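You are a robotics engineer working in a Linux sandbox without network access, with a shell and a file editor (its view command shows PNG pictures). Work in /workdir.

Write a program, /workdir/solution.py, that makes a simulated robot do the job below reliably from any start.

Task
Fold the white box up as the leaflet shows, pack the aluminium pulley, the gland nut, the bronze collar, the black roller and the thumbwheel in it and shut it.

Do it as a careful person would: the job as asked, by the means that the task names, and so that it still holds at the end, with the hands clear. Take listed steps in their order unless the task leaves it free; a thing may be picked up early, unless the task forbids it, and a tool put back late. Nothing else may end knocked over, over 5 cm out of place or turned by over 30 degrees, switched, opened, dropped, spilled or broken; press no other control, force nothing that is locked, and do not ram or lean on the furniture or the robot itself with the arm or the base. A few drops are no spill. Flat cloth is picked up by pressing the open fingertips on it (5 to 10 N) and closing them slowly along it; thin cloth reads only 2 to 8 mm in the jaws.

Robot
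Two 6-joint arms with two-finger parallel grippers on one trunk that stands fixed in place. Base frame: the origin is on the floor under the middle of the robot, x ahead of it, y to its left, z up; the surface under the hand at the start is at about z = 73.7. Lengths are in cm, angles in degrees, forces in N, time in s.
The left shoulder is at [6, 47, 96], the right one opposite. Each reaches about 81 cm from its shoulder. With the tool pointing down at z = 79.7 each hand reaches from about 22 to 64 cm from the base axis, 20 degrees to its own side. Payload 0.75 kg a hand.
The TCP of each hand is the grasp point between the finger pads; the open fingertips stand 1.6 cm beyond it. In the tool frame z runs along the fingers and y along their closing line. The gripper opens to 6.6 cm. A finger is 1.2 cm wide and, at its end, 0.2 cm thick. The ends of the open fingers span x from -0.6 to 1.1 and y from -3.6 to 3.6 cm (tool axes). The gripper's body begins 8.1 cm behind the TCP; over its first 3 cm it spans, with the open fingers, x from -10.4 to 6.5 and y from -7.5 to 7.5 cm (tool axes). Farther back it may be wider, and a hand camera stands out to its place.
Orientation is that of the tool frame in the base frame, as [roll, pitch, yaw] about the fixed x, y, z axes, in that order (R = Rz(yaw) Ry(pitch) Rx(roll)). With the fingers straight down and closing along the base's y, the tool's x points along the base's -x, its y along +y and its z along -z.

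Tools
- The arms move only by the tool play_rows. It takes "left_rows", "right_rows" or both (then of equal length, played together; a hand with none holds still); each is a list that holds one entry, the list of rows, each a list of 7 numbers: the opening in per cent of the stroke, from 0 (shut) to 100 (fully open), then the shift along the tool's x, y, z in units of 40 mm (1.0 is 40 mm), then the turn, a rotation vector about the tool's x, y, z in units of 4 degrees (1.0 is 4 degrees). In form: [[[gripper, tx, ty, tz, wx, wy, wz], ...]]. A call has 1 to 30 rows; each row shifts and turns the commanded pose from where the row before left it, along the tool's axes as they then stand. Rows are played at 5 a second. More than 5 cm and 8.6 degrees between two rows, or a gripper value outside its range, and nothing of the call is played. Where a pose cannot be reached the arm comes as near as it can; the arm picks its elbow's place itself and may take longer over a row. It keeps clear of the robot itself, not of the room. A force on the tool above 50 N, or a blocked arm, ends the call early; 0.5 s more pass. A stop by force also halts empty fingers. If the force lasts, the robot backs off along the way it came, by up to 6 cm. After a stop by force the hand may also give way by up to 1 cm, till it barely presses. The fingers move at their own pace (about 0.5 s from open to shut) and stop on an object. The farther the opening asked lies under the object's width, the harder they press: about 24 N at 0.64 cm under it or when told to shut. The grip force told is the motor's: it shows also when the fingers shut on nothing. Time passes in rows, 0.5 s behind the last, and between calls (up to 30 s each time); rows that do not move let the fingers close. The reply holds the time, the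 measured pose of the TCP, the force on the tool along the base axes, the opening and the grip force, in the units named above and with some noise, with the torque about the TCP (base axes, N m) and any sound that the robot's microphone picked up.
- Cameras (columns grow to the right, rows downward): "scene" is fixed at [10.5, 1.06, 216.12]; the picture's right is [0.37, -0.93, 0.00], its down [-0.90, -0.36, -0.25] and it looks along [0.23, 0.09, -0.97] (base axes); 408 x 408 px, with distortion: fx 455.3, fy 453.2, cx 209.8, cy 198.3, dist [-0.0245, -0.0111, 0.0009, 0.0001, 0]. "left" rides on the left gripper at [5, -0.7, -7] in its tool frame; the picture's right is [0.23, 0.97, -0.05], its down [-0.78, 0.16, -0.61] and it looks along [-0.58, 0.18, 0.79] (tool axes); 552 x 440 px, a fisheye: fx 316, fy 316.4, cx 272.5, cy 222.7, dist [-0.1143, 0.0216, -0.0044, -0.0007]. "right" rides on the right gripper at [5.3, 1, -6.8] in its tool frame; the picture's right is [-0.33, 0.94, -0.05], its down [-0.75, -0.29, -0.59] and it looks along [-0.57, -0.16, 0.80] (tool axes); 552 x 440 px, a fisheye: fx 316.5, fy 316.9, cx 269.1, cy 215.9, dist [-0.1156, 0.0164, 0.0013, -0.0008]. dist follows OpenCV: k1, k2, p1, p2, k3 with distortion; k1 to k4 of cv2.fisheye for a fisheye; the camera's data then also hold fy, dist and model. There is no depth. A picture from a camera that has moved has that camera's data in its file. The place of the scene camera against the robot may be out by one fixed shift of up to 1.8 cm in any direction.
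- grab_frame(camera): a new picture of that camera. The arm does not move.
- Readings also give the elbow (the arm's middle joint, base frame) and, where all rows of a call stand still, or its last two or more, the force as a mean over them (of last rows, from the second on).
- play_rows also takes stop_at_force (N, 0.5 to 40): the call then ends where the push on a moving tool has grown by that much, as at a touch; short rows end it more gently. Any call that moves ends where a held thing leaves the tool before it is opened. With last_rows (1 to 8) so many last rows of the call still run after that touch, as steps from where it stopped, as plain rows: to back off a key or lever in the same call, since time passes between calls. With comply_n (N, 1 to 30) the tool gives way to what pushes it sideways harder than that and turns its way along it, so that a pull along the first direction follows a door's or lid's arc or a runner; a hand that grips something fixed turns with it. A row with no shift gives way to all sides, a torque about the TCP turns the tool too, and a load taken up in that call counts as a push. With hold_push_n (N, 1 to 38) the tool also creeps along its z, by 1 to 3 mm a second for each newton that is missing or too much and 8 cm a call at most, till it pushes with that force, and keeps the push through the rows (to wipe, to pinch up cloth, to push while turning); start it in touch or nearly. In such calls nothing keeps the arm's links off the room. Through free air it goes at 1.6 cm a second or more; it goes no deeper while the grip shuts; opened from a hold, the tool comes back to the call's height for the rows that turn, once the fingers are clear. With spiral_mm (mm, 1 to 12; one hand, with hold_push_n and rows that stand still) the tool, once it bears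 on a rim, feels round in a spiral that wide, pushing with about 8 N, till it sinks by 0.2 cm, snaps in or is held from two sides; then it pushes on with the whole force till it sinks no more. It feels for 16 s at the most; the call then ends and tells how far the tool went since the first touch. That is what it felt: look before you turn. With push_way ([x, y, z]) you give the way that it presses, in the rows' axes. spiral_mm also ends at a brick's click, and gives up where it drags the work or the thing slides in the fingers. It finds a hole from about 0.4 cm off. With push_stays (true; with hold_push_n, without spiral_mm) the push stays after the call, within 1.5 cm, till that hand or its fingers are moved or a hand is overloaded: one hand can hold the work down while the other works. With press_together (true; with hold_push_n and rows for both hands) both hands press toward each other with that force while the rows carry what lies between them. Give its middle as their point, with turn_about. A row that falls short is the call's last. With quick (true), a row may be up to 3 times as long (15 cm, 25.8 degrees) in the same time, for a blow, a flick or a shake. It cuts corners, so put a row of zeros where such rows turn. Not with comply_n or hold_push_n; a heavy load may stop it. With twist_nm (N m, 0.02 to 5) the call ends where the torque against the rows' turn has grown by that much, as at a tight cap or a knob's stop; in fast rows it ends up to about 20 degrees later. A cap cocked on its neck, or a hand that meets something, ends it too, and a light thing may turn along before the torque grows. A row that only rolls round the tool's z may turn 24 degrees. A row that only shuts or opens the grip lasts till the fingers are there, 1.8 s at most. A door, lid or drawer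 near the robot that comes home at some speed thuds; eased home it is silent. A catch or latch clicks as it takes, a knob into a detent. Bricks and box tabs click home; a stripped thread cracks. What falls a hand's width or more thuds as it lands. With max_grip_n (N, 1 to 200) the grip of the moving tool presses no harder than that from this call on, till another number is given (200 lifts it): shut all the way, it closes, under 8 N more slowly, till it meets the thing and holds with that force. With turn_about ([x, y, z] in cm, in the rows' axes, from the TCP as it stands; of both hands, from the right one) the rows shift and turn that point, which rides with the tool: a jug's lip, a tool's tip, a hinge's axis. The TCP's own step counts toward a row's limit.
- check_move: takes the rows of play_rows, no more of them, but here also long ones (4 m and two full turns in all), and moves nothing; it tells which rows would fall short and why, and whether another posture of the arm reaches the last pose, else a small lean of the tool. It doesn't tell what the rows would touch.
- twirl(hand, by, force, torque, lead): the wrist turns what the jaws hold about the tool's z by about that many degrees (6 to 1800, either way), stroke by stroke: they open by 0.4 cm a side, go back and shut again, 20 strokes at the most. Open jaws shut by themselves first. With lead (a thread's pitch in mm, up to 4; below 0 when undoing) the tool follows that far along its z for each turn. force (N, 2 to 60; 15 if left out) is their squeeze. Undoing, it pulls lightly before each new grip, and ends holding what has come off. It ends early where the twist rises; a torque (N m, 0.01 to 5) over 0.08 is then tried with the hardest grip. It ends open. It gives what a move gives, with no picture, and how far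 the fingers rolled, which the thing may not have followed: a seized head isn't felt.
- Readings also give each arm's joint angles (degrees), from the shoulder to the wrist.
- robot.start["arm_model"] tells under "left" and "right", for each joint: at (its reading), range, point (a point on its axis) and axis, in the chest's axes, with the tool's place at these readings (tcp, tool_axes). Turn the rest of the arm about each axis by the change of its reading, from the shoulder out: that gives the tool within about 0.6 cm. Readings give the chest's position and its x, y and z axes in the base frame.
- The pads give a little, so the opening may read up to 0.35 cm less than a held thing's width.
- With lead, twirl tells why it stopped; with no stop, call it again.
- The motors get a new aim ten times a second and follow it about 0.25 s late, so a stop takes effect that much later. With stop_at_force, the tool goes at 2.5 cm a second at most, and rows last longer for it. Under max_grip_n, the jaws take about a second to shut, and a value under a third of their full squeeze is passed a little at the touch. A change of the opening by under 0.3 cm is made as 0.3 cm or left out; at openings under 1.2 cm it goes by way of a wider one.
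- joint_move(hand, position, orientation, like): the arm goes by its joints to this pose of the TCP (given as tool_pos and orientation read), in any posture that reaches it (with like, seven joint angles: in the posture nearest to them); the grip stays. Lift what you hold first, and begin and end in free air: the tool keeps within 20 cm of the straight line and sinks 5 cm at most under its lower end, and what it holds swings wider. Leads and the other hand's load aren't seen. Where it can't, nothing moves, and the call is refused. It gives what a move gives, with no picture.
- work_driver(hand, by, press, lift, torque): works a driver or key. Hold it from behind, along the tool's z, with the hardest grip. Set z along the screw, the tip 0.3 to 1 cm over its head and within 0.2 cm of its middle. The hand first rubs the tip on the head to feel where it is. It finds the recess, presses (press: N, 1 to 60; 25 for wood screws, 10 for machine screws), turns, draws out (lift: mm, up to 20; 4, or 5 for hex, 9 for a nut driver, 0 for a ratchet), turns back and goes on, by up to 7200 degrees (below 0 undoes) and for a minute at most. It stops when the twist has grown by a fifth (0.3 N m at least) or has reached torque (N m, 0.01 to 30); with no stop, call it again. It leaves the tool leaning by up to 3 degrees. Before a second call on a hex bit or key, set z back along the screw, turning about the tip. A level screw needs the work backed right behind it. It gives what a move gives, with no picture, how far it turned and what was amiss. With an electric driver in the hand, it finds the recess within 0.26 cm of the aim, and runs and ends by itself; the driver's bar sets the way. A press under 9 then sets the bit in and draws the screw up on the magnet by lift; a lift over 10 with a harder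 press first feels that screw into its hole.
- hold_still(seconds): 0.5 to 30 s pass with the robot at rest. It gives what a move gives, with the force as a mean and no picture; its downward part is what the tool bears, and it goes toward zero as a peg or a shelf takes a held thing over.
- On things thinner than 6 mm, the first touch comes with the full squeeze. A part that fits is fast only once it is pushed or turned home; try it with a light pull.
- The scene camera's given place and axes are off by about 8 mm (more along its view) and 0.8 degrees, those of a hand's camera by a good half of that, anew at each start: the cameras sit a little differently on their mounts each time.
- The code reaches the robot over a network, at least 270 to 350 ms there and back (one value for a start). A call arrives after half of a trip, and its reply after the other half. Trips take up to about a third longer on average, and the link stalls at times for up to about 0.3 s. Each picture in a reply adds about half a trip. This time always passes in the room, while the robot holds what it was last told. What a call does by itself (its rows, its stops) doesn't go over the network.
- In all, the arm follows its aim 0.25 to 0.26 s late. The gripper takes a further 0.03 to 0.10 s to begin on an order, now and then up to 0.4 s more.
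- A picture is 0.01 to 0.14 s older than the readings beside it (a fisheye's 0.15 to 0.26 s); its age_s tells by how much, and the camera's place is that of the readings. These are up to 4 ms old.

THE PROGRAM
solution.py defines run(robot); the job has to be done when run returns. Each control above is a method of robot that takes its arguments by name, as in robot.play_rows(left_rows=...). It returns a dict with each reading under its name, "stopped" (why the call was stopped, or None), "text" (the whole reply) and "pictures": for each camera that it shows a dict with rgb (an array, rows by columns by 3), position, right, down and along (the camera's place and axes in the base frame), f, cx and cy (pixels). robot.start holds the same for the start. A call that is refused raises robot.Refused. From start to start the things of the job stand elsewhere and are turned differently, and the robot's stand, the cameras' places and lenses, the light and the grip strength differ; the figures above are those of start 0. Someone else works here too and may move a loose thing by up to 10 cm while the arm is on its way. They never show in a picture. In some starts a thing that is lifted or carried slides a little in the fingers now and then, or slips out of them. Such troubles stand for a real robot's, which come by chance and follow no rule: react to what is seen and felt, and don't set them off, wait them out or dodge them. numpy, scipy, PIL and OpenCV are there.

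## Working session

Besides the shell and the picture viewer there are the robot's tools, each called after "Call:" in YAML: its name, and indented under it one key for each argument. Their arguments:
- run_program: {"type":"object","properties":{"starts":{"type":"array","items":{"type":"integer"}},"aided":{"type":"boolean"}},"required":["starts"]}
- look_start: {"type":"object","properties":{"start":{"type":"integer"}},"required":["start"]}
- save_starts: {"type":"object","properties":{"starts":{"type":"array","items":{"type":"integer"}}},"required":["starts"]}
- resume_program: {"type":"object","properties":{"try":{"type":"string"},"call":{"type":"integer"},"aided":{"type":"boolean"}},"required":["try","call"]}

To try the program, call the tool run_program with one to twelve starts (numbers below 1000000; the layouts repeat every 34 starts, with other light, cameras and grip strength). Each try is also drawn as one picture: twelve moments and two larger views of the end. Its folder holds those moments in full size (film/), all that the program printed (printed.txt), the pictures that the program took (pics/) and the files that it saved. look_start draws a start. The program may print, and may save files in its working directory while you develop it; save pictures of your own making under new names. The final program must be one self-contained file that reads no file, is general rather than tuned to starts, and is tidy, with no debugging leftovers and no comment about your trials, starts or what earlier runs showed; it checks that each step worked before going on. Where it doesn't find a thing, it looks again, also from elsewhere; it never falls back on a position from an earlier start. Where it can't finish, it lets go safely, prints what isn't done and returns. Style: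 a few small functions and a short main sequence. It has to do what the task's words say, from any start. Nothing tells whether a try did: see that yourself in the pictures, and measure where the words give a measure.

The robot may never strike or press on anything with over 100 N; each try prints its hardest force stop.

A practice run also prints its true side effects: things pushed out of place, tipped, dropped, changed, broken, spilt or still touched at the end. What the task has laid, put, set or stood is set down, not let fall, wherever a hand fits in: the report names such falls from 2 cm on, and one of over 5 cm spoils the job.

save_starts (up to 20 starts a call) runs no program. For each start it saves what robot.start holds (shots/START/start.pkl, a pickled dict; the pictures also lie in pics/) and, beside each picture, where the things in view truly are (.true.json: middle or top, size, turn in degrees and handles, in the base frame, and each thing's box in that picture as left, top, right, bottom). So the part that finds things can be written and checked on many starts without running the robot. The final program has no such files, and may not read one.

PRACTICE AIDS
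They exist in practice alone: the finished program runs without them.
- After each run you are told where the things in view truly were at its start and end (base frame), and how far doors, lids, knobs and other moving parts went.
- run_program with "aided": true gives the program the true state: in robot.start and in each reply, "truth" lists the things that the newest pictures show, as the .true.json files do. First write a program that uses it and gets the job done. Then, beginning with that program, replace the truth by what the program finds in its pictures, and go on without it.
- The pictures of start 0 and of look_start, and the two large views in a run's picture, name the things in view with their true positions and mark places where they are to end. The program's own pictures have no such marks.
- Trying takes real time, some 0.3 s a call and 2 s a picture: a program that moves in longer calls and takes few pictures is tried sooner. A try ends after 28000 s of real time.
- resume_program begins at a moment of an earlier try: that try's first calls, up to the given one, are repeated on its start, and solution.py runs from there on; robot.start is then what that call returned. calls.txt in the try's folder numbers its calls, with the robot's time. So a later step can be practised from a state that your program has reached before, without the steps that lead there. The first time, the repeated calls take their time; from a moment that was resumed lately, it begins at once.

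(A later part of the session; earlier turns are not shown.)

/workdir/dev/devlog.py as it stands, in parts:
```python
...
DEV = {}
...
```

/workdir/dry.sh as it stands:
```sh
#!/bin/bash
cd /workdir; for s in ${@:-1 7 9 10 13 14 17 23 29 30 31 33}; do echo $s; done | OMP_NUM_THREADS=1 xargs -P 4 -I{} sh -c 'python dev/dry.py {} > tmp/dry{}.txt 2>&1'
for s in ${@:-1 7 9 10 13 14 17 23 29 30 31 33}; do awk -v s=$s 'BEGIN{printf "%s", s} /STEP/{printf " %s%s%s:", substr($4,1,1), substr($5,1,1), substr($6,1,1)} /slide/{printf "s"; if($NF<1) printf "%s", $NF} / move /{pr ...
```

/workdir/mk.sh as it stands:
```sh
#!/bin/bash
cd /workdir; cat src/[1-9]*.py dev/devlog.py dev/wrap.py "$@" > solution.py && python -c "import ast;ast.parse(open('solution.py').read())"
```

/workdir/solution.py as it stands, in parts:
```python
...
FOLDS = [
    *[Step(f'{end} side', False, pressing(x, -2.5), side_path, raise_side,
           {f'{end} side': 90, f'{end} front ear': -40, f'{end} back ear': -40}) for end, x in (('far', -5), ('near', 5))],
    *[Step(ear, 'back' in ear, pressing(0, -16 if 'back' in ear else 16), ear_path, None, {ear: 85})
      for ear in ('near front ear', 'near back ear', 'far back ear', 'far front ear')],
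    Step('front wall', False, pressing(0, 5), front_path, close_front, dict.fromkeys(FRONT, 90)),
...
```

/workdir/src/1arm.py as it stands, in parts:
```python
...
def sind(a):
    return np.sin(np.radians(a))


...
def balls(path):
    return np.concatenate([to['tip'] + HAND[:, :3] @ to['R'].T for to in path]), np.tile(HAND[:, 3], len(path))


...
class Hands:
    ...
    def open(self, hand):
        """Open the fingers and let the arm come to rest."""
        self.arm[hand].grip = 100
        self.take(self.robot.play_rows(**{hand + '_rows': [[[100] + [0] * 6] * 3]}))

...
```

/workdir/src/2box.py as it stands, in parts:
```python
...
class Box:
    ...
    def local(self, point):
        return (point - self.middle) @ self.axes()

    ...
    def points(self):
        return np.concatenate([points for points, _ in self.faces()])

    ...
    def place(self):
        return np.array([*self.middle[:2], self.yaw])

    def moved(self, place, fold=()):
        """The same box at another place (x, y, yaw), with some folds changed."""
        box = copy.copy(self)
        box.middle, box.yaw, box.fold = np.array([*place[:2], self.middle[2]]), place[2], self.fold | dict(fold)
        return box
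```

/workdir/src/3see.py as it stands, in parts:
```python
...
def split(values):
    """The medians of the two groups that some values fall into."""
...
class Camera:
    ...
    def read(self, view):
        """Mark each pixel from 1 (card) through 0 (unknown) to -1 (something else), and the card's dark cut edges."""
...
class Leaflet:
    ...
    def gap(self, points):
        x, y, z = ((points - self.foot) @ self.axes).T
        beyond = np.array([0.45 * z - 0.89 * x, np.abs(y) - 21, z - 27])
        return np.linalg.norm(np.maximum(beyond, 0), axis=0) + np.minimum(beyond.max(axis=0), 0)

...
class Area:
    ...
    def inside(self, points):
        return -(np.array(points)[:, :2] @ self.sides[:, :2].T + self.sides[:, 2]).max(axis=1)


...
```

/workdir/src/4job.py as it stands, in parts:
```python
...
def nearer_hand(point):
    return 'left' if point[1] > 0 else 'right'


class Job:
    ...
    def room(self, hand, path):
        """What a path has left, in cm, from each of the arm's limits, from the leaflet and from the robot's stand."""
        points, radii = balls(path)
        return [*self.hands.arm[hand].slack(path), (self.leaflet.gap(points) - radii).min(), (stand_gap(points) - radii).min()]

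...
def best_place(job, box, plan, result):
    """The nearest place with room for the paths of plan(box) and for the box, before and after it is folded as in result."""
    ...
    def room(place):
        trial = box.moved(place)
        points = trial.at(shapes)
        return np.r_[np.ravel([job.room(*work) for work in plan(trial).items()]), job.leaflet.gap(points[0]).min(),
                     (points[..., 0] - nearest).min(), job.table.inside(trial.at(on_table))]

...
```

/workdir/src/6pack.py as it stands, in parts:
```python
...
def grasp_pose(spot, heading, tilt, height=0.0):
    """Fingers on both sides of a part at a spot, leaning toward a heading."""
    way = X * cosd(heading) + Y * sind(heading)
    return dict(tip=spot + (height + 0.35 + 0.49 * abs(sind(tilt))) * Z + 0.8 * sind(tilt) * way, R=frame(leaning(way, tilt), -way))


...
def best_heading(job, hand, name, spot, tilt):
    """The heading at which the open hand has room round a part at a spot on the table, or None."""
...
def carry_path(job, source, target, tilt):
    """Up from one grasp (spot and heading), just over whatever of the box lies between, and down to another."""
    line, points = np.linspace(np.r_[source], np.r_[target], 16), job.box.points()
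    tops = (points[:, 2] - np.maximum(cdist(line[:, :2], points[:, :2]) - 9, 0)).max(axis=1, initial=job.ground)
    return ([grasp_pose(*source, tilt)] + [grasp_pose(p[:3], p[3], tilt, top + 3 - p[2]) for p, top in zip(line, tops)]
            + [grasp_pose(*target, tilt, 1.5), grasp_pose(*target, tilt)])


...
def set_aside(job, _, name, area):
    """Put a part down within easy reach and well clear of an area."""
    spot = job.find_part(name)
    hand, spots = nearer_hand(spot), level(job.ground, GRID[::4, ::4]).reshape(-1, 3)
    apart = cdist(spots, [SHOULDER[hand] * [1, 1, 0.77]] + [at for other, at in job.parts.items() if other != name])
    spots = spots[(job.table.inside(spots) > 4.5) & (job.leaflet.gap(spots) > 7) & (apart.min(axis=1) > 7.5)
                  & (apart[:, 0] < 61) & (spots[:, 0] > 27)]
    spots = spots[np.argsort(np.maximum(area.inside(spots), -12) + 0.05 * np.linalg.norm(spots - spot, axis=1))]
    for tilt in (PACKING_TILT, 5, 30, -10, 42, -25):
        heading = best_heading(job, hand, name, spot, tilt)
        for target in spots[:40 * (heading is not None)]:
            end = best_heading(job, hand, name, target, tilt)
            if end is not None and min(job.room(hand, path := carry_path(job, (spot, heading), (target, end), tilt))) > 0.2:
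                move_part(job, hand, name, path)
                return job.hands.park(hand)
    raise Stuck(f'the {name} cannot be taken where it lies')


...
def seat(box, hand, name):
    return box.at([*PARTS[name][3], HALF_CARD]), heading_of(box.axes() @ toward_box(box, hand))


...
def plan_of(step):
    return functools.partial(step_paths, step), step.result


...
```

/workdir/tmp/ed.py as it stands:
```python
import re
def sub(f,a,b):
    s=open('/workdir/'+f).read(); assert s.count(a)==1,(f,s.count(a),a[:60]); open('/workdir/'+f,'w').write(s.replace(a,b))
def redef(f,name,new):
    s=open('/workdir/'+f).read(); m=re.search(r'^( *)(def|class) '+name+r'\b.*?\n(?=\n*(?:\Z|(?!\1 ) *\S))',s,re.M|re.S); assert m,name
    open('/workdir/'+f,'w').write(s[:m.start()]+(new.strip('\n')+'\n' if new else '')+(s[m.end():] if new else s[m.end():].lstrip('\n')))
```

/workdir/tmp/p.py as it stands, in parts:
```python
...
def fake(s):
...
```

```bash
cd /workdir && cat > tmp/g3.py <<'E'
exec(open('/workdir/tmp/p.py').read())
np.set_printoptions(precision=1,suppress=True,linewidth=200)
L='re q1 q2 q3 q4 q5 q6 tw lf st'.split()
for s in (108,116,123,126):
    job=fake(s); b=job.box
    for st in FOLDS: b=b.moved(best_place(job,b,*plan_of(st)),st.result)
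    p=best_place(job,b,packing_paths,{}); print(s,b.lid_hand,b.place(),p); print(DEV['room'][:20].reshape(2,10),DEV['room'][20:])
    b=job.box=b.moved(p); print('top',b.points()[:,2].max()-b.middle[2])
    for n,spot in job.parts.items():
        h=nearer_hand(spot); hd=best_heading(job,h,n,spot,18)
        if hd is None: continue
        path=carry_path(job,(spot,hd),seat(b,h,n),18); print(n[:6],h,np.array(job.room(h,path)),np.array([t['tip'][2]-b.middle[2] for t in path]).round())
E
python tmp/g3.py
```

```text
108 left [37.1  3.6  0.1] [35.   1.5 -0.1]
[[ 0.8 27.6  3.3  5.3 37.1  6.4 27.4 46.1 29.8  5.4]
 [ 1.1 26.8  2.   5.8 38.7  6.6 31.3 46.1 29.8  4.8]] [27.6  6.3  1.3  1.4]
top 18.91547985419234
alumin left [ 8.9 27.6  6.  14.7 38.6  4.  31.3 46.1 28.   5.4] [ 0. 19. 22. 22. 22. 22. 22. 22. 22. 22. 22. 21. 19. 17. 14. 12. 10.  2.  1.]
black  right [ 7.9 30.2  5.6 13.7 38.7  2.5 31.3 46.1 27.5 13.7] [ 0.  3.  3.  3.  3.  3.  4.  6.  8.  9.  9.  9.  9.  9.  9.  9. 10.  2.  1.]
thumbw right [ 5.6 28.5  5.  11.  34.   2.7 26.  46.1 33.8  9. ] [ 0.  3.  3.  3.  4.  6.  7.  9.  9.  9.  9.  9.  9.  9. 10. 12. 14.  2.  1.]
gland  left [ 1.6 29.   1.8  6.7 37.1  6.4 28.4 46.1 13.3  5.5] [ 0.  6.  9. 12. 15. 18. 21. 22. 22. 22. 22. 22. 22. 22. 21. 20. 18.  2.  1.]
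bronze right [-0.7 29.   2.   1.9 39.7  4.8 33.7 46.1 20.6 14.6] [ 0.  3.  3.  3.  3.  3.  5.  8.  9.  9.  9.  9.  9. 11. 13. 15. 18.  2.  1.]
116 right [37.4 -4.4  3.1] [36.  -0.7  3.1]
[[ 0.5 27.3  1.4  4.8 37.8  7.1 28.6 46.1 18.3  5.7]
 [ 0.5 27.5  2.9  4.8 38.1  5.9 29.7 46.1 18.   5.4]] [16.   7.2  0.6  0.7]
top 18.91547985419234
black  left [ 6.6 30.7  4.8 12.6 38.1  5.  28.6 46.1 20.4 15.6] [ 0.  3.  3.  3.  3.  3.  3.  3.  3.  4.  7.  9.  9.  9.  9.  9. 10.  2.  1.]
alumin right [ 7.6 27.5  5.3  9.  31.3  1.8 23.1 46.1 27.7  6.3] [ 0.  9. 12. 15. 18. 21. 22. 22. 22. 22. 22. 22. 22. 19. 16. 13. 10.  2.  1.]
gland  right [ 5.  28.5  3.8 10.9 38.1  5.9 31.6 46.1 11.1  5.4] [ 0.  7. 10. 13. 15. 18. 21. 22. 22. 22. 22. 22. 22. 22. 21. 20. 18.  2.  1.]
bronze left [-1.1 29.3  1.4 -0.2 39.1  3.4 31.3 46.1 18.3 15.4] [ 0.  3.  3.  3.  4.  6.  9.  9.  9.  9.  9.  9.  9. 11. 14. 16. 18.  2.  1.]
123 left [39.   4.1  0.1] [36.6  0.9 -0. ]
[[ 0.3 27.8  2.4  4.4 37.5  6.1 28.4 46.1 28.   6.4]
 [ 0.4 27.3  1.   4.6 38.1  6.8 29.5 46.1 28.3  6.4]] [26.1  8.4  0.5  0.6]
top 18.91547985419234
black  right [ 6.8 30.7  4.6 10.7 32.5  2.1 24.5 46.1 29.8 10.9] [ 0.  3.  3.  3.  3.  3.  3.  3.  5.  7.  9.  9.  9.  9.  9.  9. 10.  2.  1.]
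alumin right [12.1 28.6  6.8 12.8 38.1  1.8 31.  46.1 34.1  6.8] [ 0.  3.  3.  3.  3.  3.  3.  3.  3.  3.  6.  9.  9.  9.  9.  9. 10.  2.  1.]
thumbw right [ 5.2 29.   4.3 11.2 38.8  5.5 31.6 46.1 25.1 11.4] [ 0.  3.  3.  3.  3.  3.  3.  3.  3.  6.  9.  9.  9.  9.  9. 11. 14.  2.  1.]
gland  left [12.3 29.   7.2 17.4 37.5  5.1 29.7 46.1 28.4  6.4] [ 0.  6.  9. 11. 14. 17. 20. 22. 22. 22. 22. 22. 22. 22. 22. 20. 18.  2.  1.]
bronze left [ 1.2 31.2  1.5  6.1 37.9  8.9 28.4 46.1 10.4 16.1] [ 0. 10. 12. 14. 16. 17. 19. 20. 22. 22. 22. 22. 22. 22. 20. 19. 18.  2.  1.]
126 left [39.3  4.3  0.1] [36.7  1.  -0. ]
[[ 0.2 27.8  2.4  4.1 37.5  6.2 28.3 46.1 23.   6.6]
 [ 0.3 27.3  1.   4.5 38.2  6.8 29.6 46.1 23.   6.5]] [21.4  8.5  0.4  0.6]
top 18.91547985419234
gland  left [12.2 29.1  7.6 17.3 37.5  4.8 29.6 46.1 14.6  6.6] [ 0. 17. 19. 21. 22. 22. 22. 22. 22. 22. 22. 22. 22. 22. 21. 20. 18.  2.  1.]
black  right [ 6.8 30.7  4.7 12.7 38.3  1.7 29.6 46.1 23.4 13.2] [ 0.  3.  3.  3.  3.  5.  7.  8.  9.  9.  9.  9.  9.  9.  9.  9. 10.  2.  1.]
alumin right [ 6.7 28.6  4.3 12.7 38.2  6.5 31.1 46.1 20.4  6.9] [ 0.  3.  3.  3.  3.  3.  3.  3.  5.  7.  9.  9.  9.  9.  9.  9. 10.  2.  1.]
thumbw left [ 3.7 29.6  2.7  9.5 38.3  8.5 30.1 46.1  4.1 11.6] [ 0.  4.  7. 10. 13. 16. 19. 21. 22. 22. 22. 22. 22. 21. 19. 17. 14.  2.  1.]
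bronze right [-1.3 29.4  1.  -1.2 39.4  3.5 32.3 46.1 23.  16.2] [ 0.  3.  3.  3.  3.  3.  4.  7.  9.  9.  9.  9.  9. 10. 13. 15. 18.  2.  1.]
```

```bash
cd /workdir/tmp && cat > e1.py <<'E'
from ed import *
redef('src/6pack.py','carry_path','''
def carry_path(job, hand, source, target, tilt):
    """The lowest way above the table from one grasp (spot and heading) to another, over the box or round it, or None."""
    points, paths = job.box.points(), []

    def clear_of_box(spot, heading):
        middles, radii = balls([grasp_pose(spot, heading, tilt)])
        beside = np.maximum(cdist(points[:, :2], middles[:, :2]) - radii - 4, 0)
        return grasp_pose(spot, heading, tilt, 3 + (points[:, 2:] - middles[:, 2] + radii - beside).max(initial=0))
    for bow in (0, 7, -7, 14, -14, 21, -21):
        line = np.linspace(np.r_[source], np.r_[target], 20) + np.outer(sind(np.linspace(0, 180, 20)), [bow, 0, 0, 0])
        path = [grasp_pose(*source, tilt), *[clear_of_box(p[:3], p[3]) for p in line], grasp_pose(*target, tilt, 1.5),
                grasp_pose(*target, tilt)]
        if min(job.room(hand, path)) > 0.2 + abs(bow) / 14 and (not bow or job.table.inside(line[3:-3]).min() > 3):
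            paths.append((np.mean([to['tip'][2] for to in path]) + abs(bow) / 10, path))
    return min(paths, key=lambda path: path[0])[1] if paths else None
''')
sub('src/6pack.py',"""            if end is not None and min(job.room(hand, path := carry_path(job, (spot, heading), (target, end), tilt))) > 0.2:""",
"""            if end is not None and (path := carry_path(job, hand, (spot, heading), (target, end), tilt)):""")
E
python e1.py; cd ..; cat > tmp/g3.py <<'E'
exec(open('/workdir/tmp/p.py').read())
np.set_printoptions(precision=1,suppress=True,linewidth=200)
L='re q1 q2 q3 q4 q5 q6 tw lf st'.split()
for s in (108,116,123,126,101):
    job=fake(s); b=job.box
    for st in FOLDS: b=b.moved(best_place(job,b,*plan_of(st)),st.result)
    p=best_place(job,b,packing_paths,{}); print(s,b.lid_hand,b.place(),p)
    b=job.box=b.moved(p)
    for n,spot in job.parts.items():
        h=nearer_hand(spot); hd=best_heading(job,h,n,spot,18)
        if hd is None: continue
        path=carry_path(job,h,(spot,hd),seat(b,h,n),18)
        if not path: print(n,'NONE'); continue
        print(n[:6],h[0],b.local(spot)[:2],'%.1f'%min(job.room(h,path)),'gap %.1f'%gap(balls(path[1:-2]),(b.points(),0)),np.array([t['tip'][2]-b.middle[2] for t in path]).round().astype(int),b.local(path[10]['tip'])[:2])
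E
python tmp/g3.py
```

```text
108 left [37.1  3.6  0.1] [35.   1.5 -0.1]
alumin l [11.9 29.4] 3.9 gap 3.9 [ 0 18 19 19 19 19 19 18 18 18 18 17 17 16 16 16 15 14 12 10  8  2  1] [18.3 14.8]
black  r [ 11.7 -30.6] 2.5 gap 3.1 [0 3 3 3 3 3 3 3 3 3 5 6 7 8 8 8 8 8 8 8 8 2 1] [  8.4 -17.7]
thumbw r [  3.  -27.8] 2.7 gap 3.0 [0 3 3 3 3 3 3 5 6 7 8 8 8 8 8 8 8 8 8 8 9 2 1] [  1.9 -14.1]
gland  l [29.6 31.2] 1.8 gap 4.1 [ 0  3  5  6  7  9 10 12 13 15 17 18 20 21 20 20 20 18 16 16 16  2  1] [20.4 18.9]
bronze r [ 20.1 -31.3] 0.6 gap 3.0 [ 0  3  3  3  3  3  3  3  5  7  8  8  8  8  8  8  8  8 10 11 13  2  1] [ 13.1 -14.2]
116 right [37.4 -4.4  3.1] [36.  -0.7  3.1]
black  l [ 17.3 -42.2] 4.8 gap 3.1 [0 3 3 3 3 3 3 3 3 3 3 4 4 5 6 8 8 8 8 8 8 2 1] [ 11.4 -23.8]
alumin r [ 4.1 40. ] 1.8 gap 3.9 [ 0  8 10 12 14 15 16 16 16 15 15 15 16 16 16 16 16 14 12 10  8  2  1] [21.2 18.1]
gland  r [29.8 29.2] 3.8 gap 4.4 [ 0  4  6  7  8  9 11 12 13 15 16 18 19 19 19 19 18 17 16 16 16  2  1] [20.5 16.8]
bronze collar NONE
123 left [39.   4.1  0.1] [36.6  0.9 -0. ]
black  r [  3.1 -35.9] 2.1 gap 3.0 [0 3 3 3 3 3 3 3 3 3 3 4 6 7 8 8 8 8 8 8 8 2 1] [  4.  -20.5]
alumin r [ 10.8 -43.7] 1.8 gap 3.1 [0 3 3 3 3 3 3 3 3 3 3 4 4 4 6 8 8 8 8 8 8 2 1] [  3.8 -24.5]
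thumbw r [ 21.8 -43.1] 4.3 gap 3.0 [0 3 3 3 3 3 3 3 3 3 3 4 5 7 8 8 8 8 8 7 9 2 1] [ 11.8 -22.2]
gland  l [20.  40.9] 5.1 gap 4.5 [ 0  4  5  6  7  8  9 10 11 13 14 16 18 20 21 21 20 19 17 16 16  2  1] [22.4 23.5]
bronze l [28.5 23.4] 1.5 gap 3.6 [ 0  7  9 10 12 13 14 15 16 17 18 18 18 18 17 17 16 16 16 16 16  2  1] [17.5 14.1]
126 left [39.3  4.3  0.1] [36.7  1.  -0. ]
gland  l [16.4 30.1] 4.1 gap 4.3 [ 0 15 15 15 15 15 15 15 16 16 17 18 19 19 19 19 18 18 16 16 16  2  1] [20.4 17.9]
black  r [  4.6 -26.9] 1.7 gap 3.0 [0 3 3 3 3 3 3 3 5 6 7 8 8 8 8 8 8 8 8 8 8 2 1] [  4.7 -15.7]
alumin r [ 27.3 -35.8] 4.3 gap 3.1 [0 3 3 3 3 3 3 3 3 3 3 4 6 7 8 8 8 8 8 8 8 2 1] [ 12.5 -20.3]
thumbw l [29.5 34.9] 2.7 gap 3.9 [ 0  3  3  4  6  7  9 10 11 13 14 16 17 18 18 17 16 16 16 14 12  2  1] [22.8 18.6]
bronze collar NONE
101 left [34.1  1.7 -0. ] [34.1  1.7 -0. ]
alumin l [ 7.1 36.4] 2.3 gap 3.9 [ 0 10 12 14 16 16 16 16 15 15 15 15 15 16 15 16 16 14 12 10  8  2  1] [22.8 17.3]
black  r [ 20.5 -22.4] 4.5 gap 3.0 [0 3 3 3 3 3 3 3 3 4 5 6 8 8 8 8 8 8 8 8 8 2 1] [ 20.1 -13.3]
thumbw r [ 11.5 -28.3] 2.8 gap 3.0 [0 3 3 3 3 3 3 4 5 7 8 8 8 8 8 8 8 8 8 8 9 2 1] [  6.3 -14.3]
bronze r [ -3.1 -28.6] 0.8 gap 3.0 [ 0  3  3  3  3  3  4  6  7  8  8  8  8  8  8  8  8  9 10 12 13  2  1] [  0.9 -12.8]
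```

```bash
cd /workdir && sed -i 's/+ radii - beside).max(initial=0)/+ radii - 2.5 * beside).max(initial=0)/' src/6pack.py && sed -i "s/gap(balls(path\[1:-2\])/gap(balls([dict(tip=a['tip']+t*(c['tip']-a['tip']),R=a['R']) for a,c in zip(path[1:-3],path[2:-2]) for t in (0,.25,.5,.75)])/" tmp/g3.py && python tmp/g3.py; grep -h "look" runs/063_start1{24,26,29,31,33}/log.txt | grep Lid= | awk '{print $2,$8,$9}' | tr '\n' ';'
```

```text
108 left [37.1  3.6  0.1] [35.   1.5 -0.1]
alumin l [11.9 29.4] 4.0 gap 4.0 [ 0 17 18 19 18 17 16 16 16 16 16 16 16 16 16 16 14  9  7  6  8  2  1] [18.3 14.8]
black  r [ 11.7 -30.6] 2.5 gap 3.1 [0 3 3 3 3 3 3 3 3 3 3 4 6 8 8 8 8 8 8 8 8 2 1] [  8.4 -17.7]
thumbw r [  3.  -27.8] 2.7 gap 3.0 [0 3 3 3 3 3 3 3 3 7 8 8 8 8 8 8 8 8 7 5 5 2 1] [  1.9 -14.1]
gland  l [29.6 31.2] 1.8 gap 3.4 [ 0  3  3  3  3  3  3  3  7 10 14 17 19 20 19 19 19 16 16 16 15  2  1] [20.4 18.9]
bronze r [ 20.1 -31.3] 1.5 gap 3.0 [0 3 3 3 3 3 3 3 3 4 8 8 8 8 8 8 8 8 8 8 8 2 1] [ 13.1 -14.2]
116 right [37.4 -4.4  3.1] [36.  -0.7  3.1]
black  l [ 17.3 -42.2] 4.8 gap 3.1 [0 3 3 3 3 3 3 3 3 3 3 4 4 4 4 8 8 8 8 8 8 2 1] [ 11.4 -23.8]
alumin r [ 4.1 40. ] 1.8 gap 4.0 [ 0  3  3  6 12 13 13 13 12 13 13 13 15 16 16 16 15 10  8  5  8  2  1] [21.2 18.1]
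gland  r [29.8 29.2] 3.8 gap 3.8 [ 0  3  3  3  3  3  3  3  7 11 14 17 18 19 17 18 17 16 16 16 15  2  1] [20.5 16.8]
bronze l [  9.1 -27.9] 0.9 gap 3.0 [0 3 3 3 3 3 3 3 5 8 8 8 8 8 8 8 8 8 8 8 8 2 1] [  7.2 -12.4]
123 left [39.   4.1  0.1] [36.6  0.9 -0. ]
black  r [  3.1 -35.9] 2.1 gap 3.0 [0 3 3 3 3 3 3 3 3 3 3 4 4 6 8 8 8 8 8 8 8 2 1] [  4.  -20.5]
alumin r [ 10.8 -43.7] 1.8 gap 3.1 [0 3 3 3 3 3 3 3 3 3 3 4 4 4 4 8 8 8 8 8 8 2 1] [  3.8 -24.5]
thumbw r [ 21.8 -43.1] 4.3 gap 3.0 [0 3 3 3 3 3 3 3 3 3 3 4 4 6 8 8 8 8 8 7 5 2 1] [ 11.8 -22.2]
gland  l [20.  40.9] 5.1 gap 3.8 [ 0  3  3  3  3  3  3  3  4  7 10 13 16 19 21 21 19 18 16 16 15  2  1] [22.4 23.5]
bronze l [28.5 23.4] 0.7 gap 4.6 [ 0  3  3  3  3  3  3  3  3  3  5  7 10 12 13 16 16 16 16 16 15  2  1] [24.5 14.2]
126 left [39.3  4.3  0.1] [36.7  1.  -0. ]
gland  l [16.4 30.1] 4.4 gap 3.3 [ 0 13 13 13 13 13 12 11 12 13 14 16 18 19 19 17 18 16 16 16 15  2  1] [20.4 17.9]
black  r [  4.6 -26.9] 1.7 gap 3.0 [0 3 3 3 3 3 3 3 3 3 4 7 8 8 8 8 8 8 8 8 8 2 1] [  4.7 -15.7]
alumin r [ 27.3 -35.8] 4.3 gap 3.0 [0 3 3 3 3 3 3 3 3 3 3 4 4 6 8 8 8 8 8 8 8 2 1] [ 12.5 -20.3]
thumbw l [29.5 34.9] 2.7 gap 3.6 [ 0  3  3  3  3  3  3  3  3  5  9 14 14 17 16 16 16 16 15 10  6  2  1] [22.8 18.6]
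bronze r [ 14.2 -34.9] 0.7 gap 3.0 [0 3 3 3 3 3 3 3 3 3 4 8 8 8 8 8 8 8 8 8 8 2 1] [  9.9 -16.1]
101 left [34.1  1.7 -0. ] [34.1  1.7 -0. ]
alumin l [ 7.1 36.4] 2.3 gap 3.9 [ 0  3  3  7 11 13 13 13 11 10 10 12 14 14 14 16 16 12  8  5  8  2  1] [22.8 17.3]
black  r [ 20.5 -22.4] 4.4 gap 3.0 [0 3 3 3 3 3 3 3 3 3 3 5 7 8 8 8 8 8 8 8 8 2 1] [ 20.1 -13.3]
thumbw r [ 11.5 -28.3] 2.8 gap 3.0 [0 3 3 3 3 3 3 3 3 5 8 8 8 8 8 8 8 8 7 6 5 2 1] [  6.3 -14.3]
bronze r [ -3.1 -28.6] 1.6 gap 3.0 [0 3 3 3 3 3 3 3 6 8 8 8 8 8 8 8 8 8 8 8 8 2 1] [  0.9 -12.8]
787 B=0 Lid=0;857 B=39 Lid=22;913 B=36 Lid=26;970 B=34 Lid=29;996 B=34 Lid=29;1051 B=8 Lid=24;1078 B=10 Lid=23;1117 B=10 Lid=23;1157 B=10 Lid=23;1196 B=10 Lid=22;1236 B=10 Lid=22;1275 B=10 Lid=22;1303 B=1 Lid=36;1364 B=86 Lid=102;712 B=0 Lid=0;782 B=38 Lid=23;808 B=37 Lid=23;864 B=34 Lid=29;921 B=40 Lid=23;948 B=34 Lid=29;1002 B=10 Lid=25;1030 B=10 Lid=25;1069 B=10 Lid=24;1109 B=12 Lid=23;1149 B=11 Lid=25;1187 B=12 Lid=24;1226 B=12 Lid=23;1254 B=8 Lid=26;1316 B=88 Lid=100;767 B=0 Lid=0;836 B=38 Lid=22;890 B=35 Lid=23;945 B=34 Lid=23;998 B=12 Lid=24;1023 B=14 Lid=22;1064 B=13 Lid=22;1105 B=13 Lid=23;1145 B=14 Lid=21;1184 B=14 Lid=22;1224 B=12 Lid=23;1285 B=84 Lid=98;836 B=0 Lid=0;908 B=36 Lid=26;963 B=34 Lid=21;1019 B=24 Lid=23;1048 B=24 Lid=23;1075 B=24 Lid=22;1135 B=24 Lid=23;1192 B=16 Lid=26;1222 B=14 Lid=27;1265 B=14 Lid=27;1306 B=14 Lid=26;1346 B=14 Lid=26;1388 B=14 Lid=27;1429 B=16 Lid=25;1492 B=86 Lid=93;810 B=0 Lid=0;865 B=6 Lid=-7;935 B=43 Lid=17;989 B=37 Lid=24;1043 B=38 Lid=24;1067 B=36 Lid=25;1119 B=11 Lid=22;1144 B=12 Lid=20;1184 B=12 Lid=20;1222 B=11 Lid=21;1263 B=10 Lid=22;1298 B=10 Lid=22;1337 B=12 Lid=20;1362 B=11 Lid=21;1421 B=84 Lid=91;
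```

```bash
cd /workdir && cp bak/src_062/6pack.py src/6pack.py && cd tmp && cat > e1.py <<'E'
from ed import *
sub('src/6pack.py',"points[:, 2] - np.maximum(cdist(line","points[:, 2] - 3 * np.maximum(cdist(line")
E
python e1.py; cd ..; diff -r bak/src_062 src; ./dry.sh 108 116 123 126 130 111; cat final.sh; cat src/3see.py
```

```text
diff -r bak/src_062/5fold.py src/5fold.py
6a7,9
> # Pairs of points on the flat blank's rim, one toward its front and one toward its lid.
> OPPOSITE_EDGES = [((0, -18.85), (0, 32.8)), ((-3, -18.85), (12.2, 26.95)), ((13.4, -13.7), (13.4, 13.55)),
>                   ((-13.4, -13.7), (-13.4, 13.55)), ((3, -18.85), (13.4, 13.55))]
66,68c69,73
<     def squeeze(x, front, back, tilt):
<         ends = Arc(box, box.front_hand, 'front wall', x, front, 12, tilt), Arc(box, box.lid_hand, 'back wall', x, back, 12, tilt)
<         return {arc.hand: arc.onto_edge(7) + [arc.at(0, 0, 0.4, -6 * arc.out)] for arc in ends}
---
>     def squeeze(front, back, tilt):
>         slant = (back[0] - front[0]) / (back[1] - front[1])
>         ends = [Arc(box, hand, wall, x, abs(y - PANELS[wall][1][1]), 12, tilt, slant=slant * np.sign(y))
>                 for hand, wall, (x, y) in ((box.front_hand, 'front wall', front), (box.lid_hand, 'back wall', back))]
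>         return {arc.hand: arc.onto_edge(7) + [arc.at(0, 0, 0.4, -6 * (arc.out + arc.slant))] for arc in ends}
72c77
<             or [squeeze(*edges, tilt) for edges in ((0, 10.7, 24.65), (13.4, 5.55, 5.4), (-13.4, 5.55, 5.4)) for tilt in (0, 20)])
---
>             or [squeeze(*edges, tilt) for edges in OPPOSITE_EDGES for tilt in (0, 20)])
diff -r bak/src_062/6pack.py src/6pack.py
33c33
<     tops = (points[:, 2] - np.maximum(cdist(line[:, :2], points[:, :2]) - 9, 0)).max(axis=1, initial=job.ground)
---
>     tops = (points[:, 2] - 3 * np.maximum(cdist(line[:, :2], points[:, :2]) - 9, 0)).max(axis=1, initial=job.ground)
108 fs:mmmms ns:s nfe: nbe: fbe:s ffe:s fw: bw:s fw:s nw:s f:s0.8 P:m N:m C:m R:m T:m l:s 1237
116 fs:s ns:s nfe: nbe: fbe:ms ffe:ms fw: bw:s fw: nw:s f:s0.5 P:m N:m C:m R:m T:mm l:s 1181
123 fs:ms ns:s nfe: nbe: fbe:s ffe:s fw: bw:s fw: nw:s f:s0.3 P:m N:m C:m R:m T:m l:s 1159
126 fs:mms ns:s nfe: nbe: fbe:s ffe:s fw: bw:s fw: nw:s f:s0.2 P:m N:m C:m R:m T:m l:s 1176
130 fs:mms ns:s nfe: nbe:s fbe:s ffe:s fw: bw:mms fw:s nw: f:ss P:m N:m C:m R:m T:m l: 1233
111 fs:ms ns:s nfe:s nbe:ms fbe:s ffe:s fw: bw:s fw: nw: f: P:m N:m C:m R:m T:m l:s 1166
#!/bin/bash
cd /workdir; cat src/[1-9]*.py | grep -v '# dev$' > solution.py && python -c "import ast;ast.parse(open('solution.py').read())"; grep -n 'DEV\|log(' solution.py | grep -v np.log; wc solution.py


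# ---- Seeing ----

# The robot's base plate reaches this far ahead and this high; only flat card passes under it.
STAND_EDGE, STAND_TOP = 17.8, 84
STAND = rim([(x, y, STAND_TOP - 1) for y, x in mirrored([(65, -30), (65, STAND_EDGE + 0.5)])])
CELL = 0.5
GRID = np.dstack(np.meshgrid(np.arange(0, 100, CELL), np.arange(-80, 80, CELL)))


def level(z, grid=GRID):
    return np.dstack([grid, np.full(grid.shape[:2], z)])


def blur(image, sigma):
    return cv2.GaussianBlur(image.astype(np.float32), (0, 0), sigma)


def disc(radius):
    return cv2.getStructuringElement(cv2.MORPH_ELLIPSE, (2 * radius + 1,) * 2)


def sample(image, pixels):
    return cv2.remap(image, pixels.astype(np.float32), None, cv2.INTER_LINEAR)


def fill(shape, polygons):
    mask = np.zeros(shape[:2], np.uint8)
    for polygon in polygons:
        cv2.fillPoly(mask, [np.round(polygon * 16).astype(np.int32)], 1, shift=4)
    return mask


def strokes(lines, step):
    """Short pieces, as pairs of points, spread along some lines."""
    return np.array([[a + (b - a) * t, a + (b - a) * (t + 0.01)] for a, b in np.array(lines, float)
                     for n in [int(np.linalg.norm(b - a) / step)] for t in (np.arange(n) + 0.5) / max(n, 1)])


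def split(values):
    """The medians of the two groups that some values fall into."""
    low, high = np.percentile(values, [5, 80])
    for _ in range(5):
        middle = (low + high) / 2
        low, high = np.median(values[values <= middle]), np.median(values[values >= middle])
    return low, high


class View:
    """A fisheye picture and where it was taken from."""

    def __init__(self, picture):
        self.rgb, self.place = blur(picture['rgb'], 0.7), np.array(picture['position'])
        self.axes = Rot.from_matrix(np.column_stack([picture[k] for k in ('right', 'down', 'along')])).as_matrix()
        self.focal, self.centre = (picture['f'], picture['fy']), (picture['cx'], picture['cy'])
        self.lens = [*picture['dist'][::-1], 1]
        self.light, self.grey = self.rgb[..., :2].max(axis=2) + 3, self.rgb[..., 2] + 3
        self.tint = np.log(self.light / self.grey)

    def pixels(self, points):
        p = (points - self.place) @ self.axes
        r = np.hypot(p[..., 0], p[..., 1]) + 1e-9
        t = np.minimum(np.arctan2(r, p[..., 2]), 1.4)
        return p[..., :2] * (t * np.polyval(self.lens, t * t) / r)[..., None] * self.focal + self.centre

    def silhouette(self, faces):
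        """The pixels that the white faces of the box cover."""
        faces = [points + HALF_CARD * normal * np.sign(normal @ (self.place - points[0])) for points, normal in faces]
        pixels = self.pixels(np.concatenate(faces))
        return fill(self.card.shape, np.split(pixels, np.cumsum([len(face) for face in faces])[:-1]))

    def edges(self, pieces, reach):
        """Which pieces of an outline have an edge near them, those edges' pixels, and their normals."""
        a, b = self.pixels(pieces).transpose(1, 0, 2)
        normal = (b - a)[:, ::-1] * [-1, 1] / (np.linalg.norm(b - a, axis=1)[:, None] + 1e-9)
        steps = np.arange(-reach - 2, reach + 2.1, 0.5)
        across = a[:, None] + normal[:, None] * steps[:, None]
        grey, card = sample(self.grey, across), sample(self.card, across)
        drop = np.maximum(grey[:, 3:-5] - grey[:, 5:-3], 0)
        score = drop * (card[:, :-8] > 0.3) * (card[:, 8:] < -0.3)
        weight = drop ** 2 * (np.abs(np.arange(drop.shape[1]) - score.argmax(axis=1)[:, None]) <= 3) + 1e-9
        found = score.max(axis=1) > 4
        return found, (a + normal * (weight @ steps[4:-4] / weight.sum(axis=1))[:, None])[found], normal[found]


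def align(views, arrange, values, reaches):
    """Fit the values with which arrange(values) lays an outline on the edges in the views."""
    for reach in reaches:
        pieces = arrange(values)
        edges = [view.edges(pieces, reach) for view in views]

        def misfit(x):
            points = arrange(x)[:, 0]
            return np.concatenate([np.sum((view.pixels(points[found]) - edge) * normal, axis=1)
                                   for view, (found, edge, normal) in zip(views, edges)])
        miss, unity = misfit(values), np.eye(len(values))
        slope, step = np.array([misfit(values + 0.001 * e) - miss for e in unity]) / 0.001, 0 * values
        for _ in range(8):
            weighted = slope / ((reach / 5) ** 2 + (miss + step @ slope) ** 2) / 2
            step = -np.linalg.solve(weighted @ slope.T + unity, weighted @ miss + values)
        values = values + step
    miss = misfit(values)
    DEV['miss'] = miss, edges  # dev
    return values, np.mean(np.abs(np.append(miss, 9)) < 1.5)


class Camera:
    """A hand's camera: how it sits behind the fingers, and what card and wood look like to it."""

    def __init__(self, arm, picture):
        self.arm, self.mount = arm, View(picture)
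        tip, R = arm.pose()
        self.given = self.mount.place, self.mount.axes = (self.mount.place - tip) @ R, R.T @ self.mount.axes
        self.aim = unit(self.mount.axes @ [0, -sind(35), cosd(35)] - 1.5 * unit(self.mount.place))

    def view(self, picture):
        view = View(picture)
        R = view.axes @ self.given[1].T
        view.camera, view.q = self, solve_joints(self.arm.hand, view.place - R @ self.given[0], R)
        return view

    def learn(self, views):
        """The open fingers are what stays dark in most of the views."""
        brightest = np.percentile([view.light for view in views], 75, axis=0).astype(np.float32)
        dark, bright = split(brightest[::4, ::4])
        fingers = np.sign(0.6 * dark + 0.4 * bright - brightest)
        self.clear = cv2.erode((fingers < 0).astype(np.float32), disc(3))
        self.bright = bright
        lit = np.concatenate([np.dstack([view.rgb, view.tint])[view.light > 0.5 * bright][::7] for view in views])
        self.card, self.wood = split(lit[:, 3])
        self.wood_rgb = np.median(lit[np.abs(lit[:, 3] - self.wood) < 0.05, :3], axis=0)
        corner, edge = np.array([0.49, self.arm.width / 2, 0]), -0.98 * X
        lines = np.array([[corner + [0.54, 1.36, -2.7], corner + 0.19 * Y], [corner, corner + edge],
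                          [corner + edge, corner + edge + [-1.62, 0.45, -4.5]]])
        pieces = strokes(np.r_[lines, lines[:, ::-1] * [1, -1, 1]], 0.15)
        self.mount.grey, self.mount.card = -brightest, fingers

        def arrange(x):
            self.mount.place, self.mount.axes = self.given[0] + 0.4 * x[:3], rotmat(0.006 * x[3:]) @ self.given[1]
            return pieces
        return align([self.mount], arrange, np.zeros(6), (25, 20, 12, 8, 4, 3))[1]

    def locate(self, view):
        """Put a view where the calibrated arm held the camera."""
        tip, R = self.arm.pose(view.q)
        view.place, view.axes = tip + R @ self.mount.place, R @ self.mount.axes

    def read(self, view):
        """Mark each pixel from 1 (card) through 0 (unknown) to -1 (something else), and the card's dark cut edges."""
        self.locate(view)
        clear = self.clear * (1 - fill(self.clear.shape, [view.pixels(STAND)]))
        white = np.clip(((self.card + self.wood) / 2 - view.tint) * 4 / (self.wood - self.card), -1, 1)
        lit = np.clip((view.light / self.bright - np.where(white > 0, 0.35, 0.15)) * 10, 0, 1)
        view.card = (white * lit * clear).astype(np.float32)
        darker = 1 - view.light / cv2.morphologyEx(view.light, cv2.MORPH_CLOSE, disc(4))
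        view.cut = blur(np.clip(darker / 0.15 - 0.6, 0, 1) * clear, 1.5)
        return view


def match(maps, shape, border, yaws, leeway):
    """The place (x, y, yaw) at which a shape lies on card and its border off card in some maps of the table."""
    best = []
    for yaw in yaws:
        inner, outer = (fill((161, 161), [np.array(p) @ turn(Z, yaw)[:2, :2].T / CELL + 80]) for p in (shape, border))
        template = 2.0 * inner - cv2.dilate(inner, disc(6)) * outer
        score = sum(cv2.dilate(s, disc(leeway)) + 0.2 * s for s in (cv2.filter2D(m, -1, template, borderType=0) for m in maps))
        best.append((score.max(), *GRID.reshape(-1, 2)[score.argmax()], yaw))
    return max(best)[1:]


def find_blank(views, height):
    maps = [np.minimum(sample(view.card, view.pixels(level(height))), GRID[..., 0] < 66) for view in views]
    x, y, yaw = match(maps, OUTLINE, mirrored([(40, -40), (40, 40)]), np.radians(np.arange(-90, 270, 6)), 6)
    return Box([x, y, height], yaw)


def calibrate(arms, views, box, errors, reaches):
    """Fit both arms' errors and the blank's place to the blank's outline in the views."""
    outline = np.array([(x, y, HALF_CARD) for x, y in OUTLINE])
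    pieces, middle, yaw = strokes(list(zip(outline, np.roll(outline, -1, axis=0))), 0.4), box.middle, box.yaw

    def arrange(x):
        box.middle, box.yaw = middle + 5 * x[:3], yaw + 0.2 * x[3]
        for arm, own in zip(arms, x[4:].reshape(2, -1)):
            arm.adjust(own)
        for view in views:
            view.camera.locate(view)
        return box.middle + pieces @ turn(Z, box.yaw).T
    values, share = align(views, arrange, np.r_[np.zeros(4), errors], reaches)
    log('   share', share, np.sum([e[0].sum() for e in DEV['miss'][1]]))  # dev
    if share < 0.75:
        arrange(0 * values)
        raise Unseen('the flat box is not to be seen')
    return values[4:]


class Leaflet:
    """The leaflet's stand, which the hands and the box keep clear of."""

    def __init__(self, views, box):
        ground = level(box.middle[2])
        card = sum(sample(view.card * (1 - view.silhouette(box.faces())), view.pixels(ground)) for view in views)
        x, y, yaw = match([np.clip(card, -1, 1)], mirrored([(2, -21), (2, 21)]), [(-5, -24), (2, -24), (2, 24), (-5, 24)],
                          np.radians(np.arange(-70, 71, 2)), 0)
        self.axes = turn(Z, yaw)
        self.foot = [x, y, box.middle[2]] - 2 * self.axes[:, 0]

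    def gap(self, points):
        x, y, z = ((points - self.foot) @ self.axes).T
        beyond = np.array([0.45 * z - 0.89 * x, np.abs(y) - 21, z - 27])
        return np.linalg.norm(np.maximum(beyond, 0), axis=0) + np.minimum(beyond.max(axis=0), 0)

    def mask(self, view):
        corners = [(x, y, z) for x, z in ((-0.7, 0), (13, 28), (21, 0)) for y in np.linspace(-22, 22, 5)]
        hull = cv2.convexHull(view.pixels(self.foot + corners @ self.axes.T).astype(np.float32))
        return fill(view.card.shape, [hull[:, 0]])


def mosaic(views, points, show):
    """The mean of show(colours) over the views, on a level grid of points; colours are logarithms against the wood."""
    total, weights = 0, 0.05
    for view in views:
        pixels, away = view.pixels(points), np.linalg.norm(points - view.place, axis=2)
        weight = sample(view.camera.clear, pixels) * (40 * (view.place[2] - points[0, 0, 2]) / away ** 2) ** 3
        total = total + weight[..., None] * show(np.log((sample(view.rgb, pixels) + 10) / (view.camera.wood_rgb + 10)))
        weights = weights + weight[..., None]
    return total / weights


class Area:
    """The convex piece of ground that some points span."""

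    def __init__(self, points):
        self.sides = ConvexHull(points[:, :2]).equations

    def inside(self, points):
        return -(np.array(points)[:, :2] @ self.sides[:, :2].T + self.sides[:, 2]).max(axis=1)


def find_table(views, box):
    r, g, b = mosaic(views, level(box.middle[2]), lambda colours: colours + 1).transpose(2, 0, 1) - 1
    wood = (np.abs(r - g) < 0.12) & (np.abs(g - b) < 0.2) & (g > -0.6) & (GRID[..., 0] < 85)
    return Area(GRID[cv2.morphologyEx(wood.astype(np.uint8), cv2.MORPH_OPEN, disc(8)) > 0])


# For each part: the radii of its top face's rim and of its hole, its colour against the wood, and its seat in the box.
PARTS = {
    'aluminium pulley': (2.52, 0.5, (0, 0.2, 0.45), (-4.3, -3.5)),
    'gland nut': (1.75, 0.82, (0, 0, -0.3), (-4.8, 4.3)),
    'bronze collar': (1.35, 0.9, (0, -0.25, -0.35), (4.9, 4.3)),
    'black roller': (2.07, 0.37, (-0.8, -0.6, -0.3), (4.6, -3.7)),
    'thumbwheel': (1.77, 0.35, (0, -1, -0.9), (0.3, 0.7)),
}
PART_HEIGHT = 1.8


def with_edges(colours):
    """Colours followed by their edges, which are vectors at twice the edge's direction."""
    dy, dx = np.gradient(colours, axis=(0, 1))
    edges = np.sum((dx + 1j * dy) ** 2, axis=2)
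    edges /= cv2.dilate(np.abs(edges), disc(1)) + 0.005
    return np.dstack([colours, edges.real, edges.imag])


def find_parts(views, middle, span, least):
    """Where the parts' rims, holes and colours show within a span round a point of the ground."""
    x, y = np.meshgrid(*[np.arange(-s - 3, s + 3, 0.15) for s in span])
    points = middle + level(PART_HEIGHT, np.dstack([x, y]))
    picture, offsets = mosaic(views, points, with_edges), np.add.outer(*np.outer([1j, 1], np.arange(-20, 21) * 0.15)) + 1e-9

    def ring(radius):
        weight = np.exp(-((np.abs(offsets) - radius) / 0.12) ** 2)
        return weight / weight.sum()

    def roundness(radius):
        kernel = ring(radius) * offsets / offsets.conj()
        return np.maximum(cv2.filter2D(picture[..., 3], -1, kernel.real) + cv2.filter2D(picture[..., 4], -1, kernel.imag), 0)

    def score(outer, hole, colour, _):
        off = cv2.filter2D(picture[..., :3], -1, ring((outer + hole) / 2)) - colour
        return np.cbrt(roundness(outer) ** 2 * roundness(hole)) / (1 + 2 * off.var(axis=2) + 0.3 * off.mean(axis=2) ** 2)
    scores, found = np.array([score(*part) for part in PARTS.values()]), {}
    DEV['scores'] = scores.copy(), points, roundness  # dev
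    while scores.max() > least:
        k, i, j = np.unravel_index(scores.argmax(), scores.shape)
        found[list(PARTS)[k]] = points[i, j] - PART_HEIGHT * Z
        scores[k] = scores[:, np.hypot(x - x[i, j], y - y[i, j]) < 3] = 0
    return found


def track(views, leaflet, box, loose=(), doubtful=()):
    """The box moved, and its loose panels turned, till its silhouettes cover the most card and the least else."""
    cards = [view.card * (1 - leaflet.mask(view)) for view in views]
    names = list(dict.fromkeys([*doubtful, *loose]))
    place, angles = box.place(), np.array([box.fold[name] for name in names])

    def posed(x):
        return box.moved(place + x[:3] * [1, 1, 0.06], zip(names, angles + 8 * x[3:]))

    @functools.cache
    def score(*x):
        trial = posed(np.array(x))
        faces, cuts = list(trial.faces()), trial.cuts()
        return sum(card[view.silhouette(faces) > 0].sum() + 25 * sample(view.cut, view.pixels(cuts[None])).sum()
                   for view, card in zip(views, cards)) - 10 * np.abs(x).sum()

    def best(x, way, steps):
        return max((x + step * way for step in [0, *steps]), key=lambda x: score(*x))
    ways = list(np.eye(3 + len(names)))
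    ways += [ways[3 + names.index(PANELS[name][0])] - 1.25 * way for name, way in zip(names, ways[3:]) if PANELS[name][0] in names]
    x = 0 * ways[0]
    for step in [2] * 3 + [1, 1, 0.5, 0.5, 0.25, 0.25, 0.25, 0.125, 0.125, 0.0625, 0.0625]:
        for i, way in enumerate(ways):
            if step == 2 and 3 <= i < 3 + len(doubtful):
                x = best(x, way, (np.arange(-48, 113, 4) - angles[i - 3]) / 8 - x[i])
            x = best(x, way, [-step, step] if step < 2 else [-4, -2, 2, 4])
    return posed(x), score(*x)
```

```bash
cd /workdir && ./mk.sh && cp -r src bak/src_064
```

```text
(no output)
```

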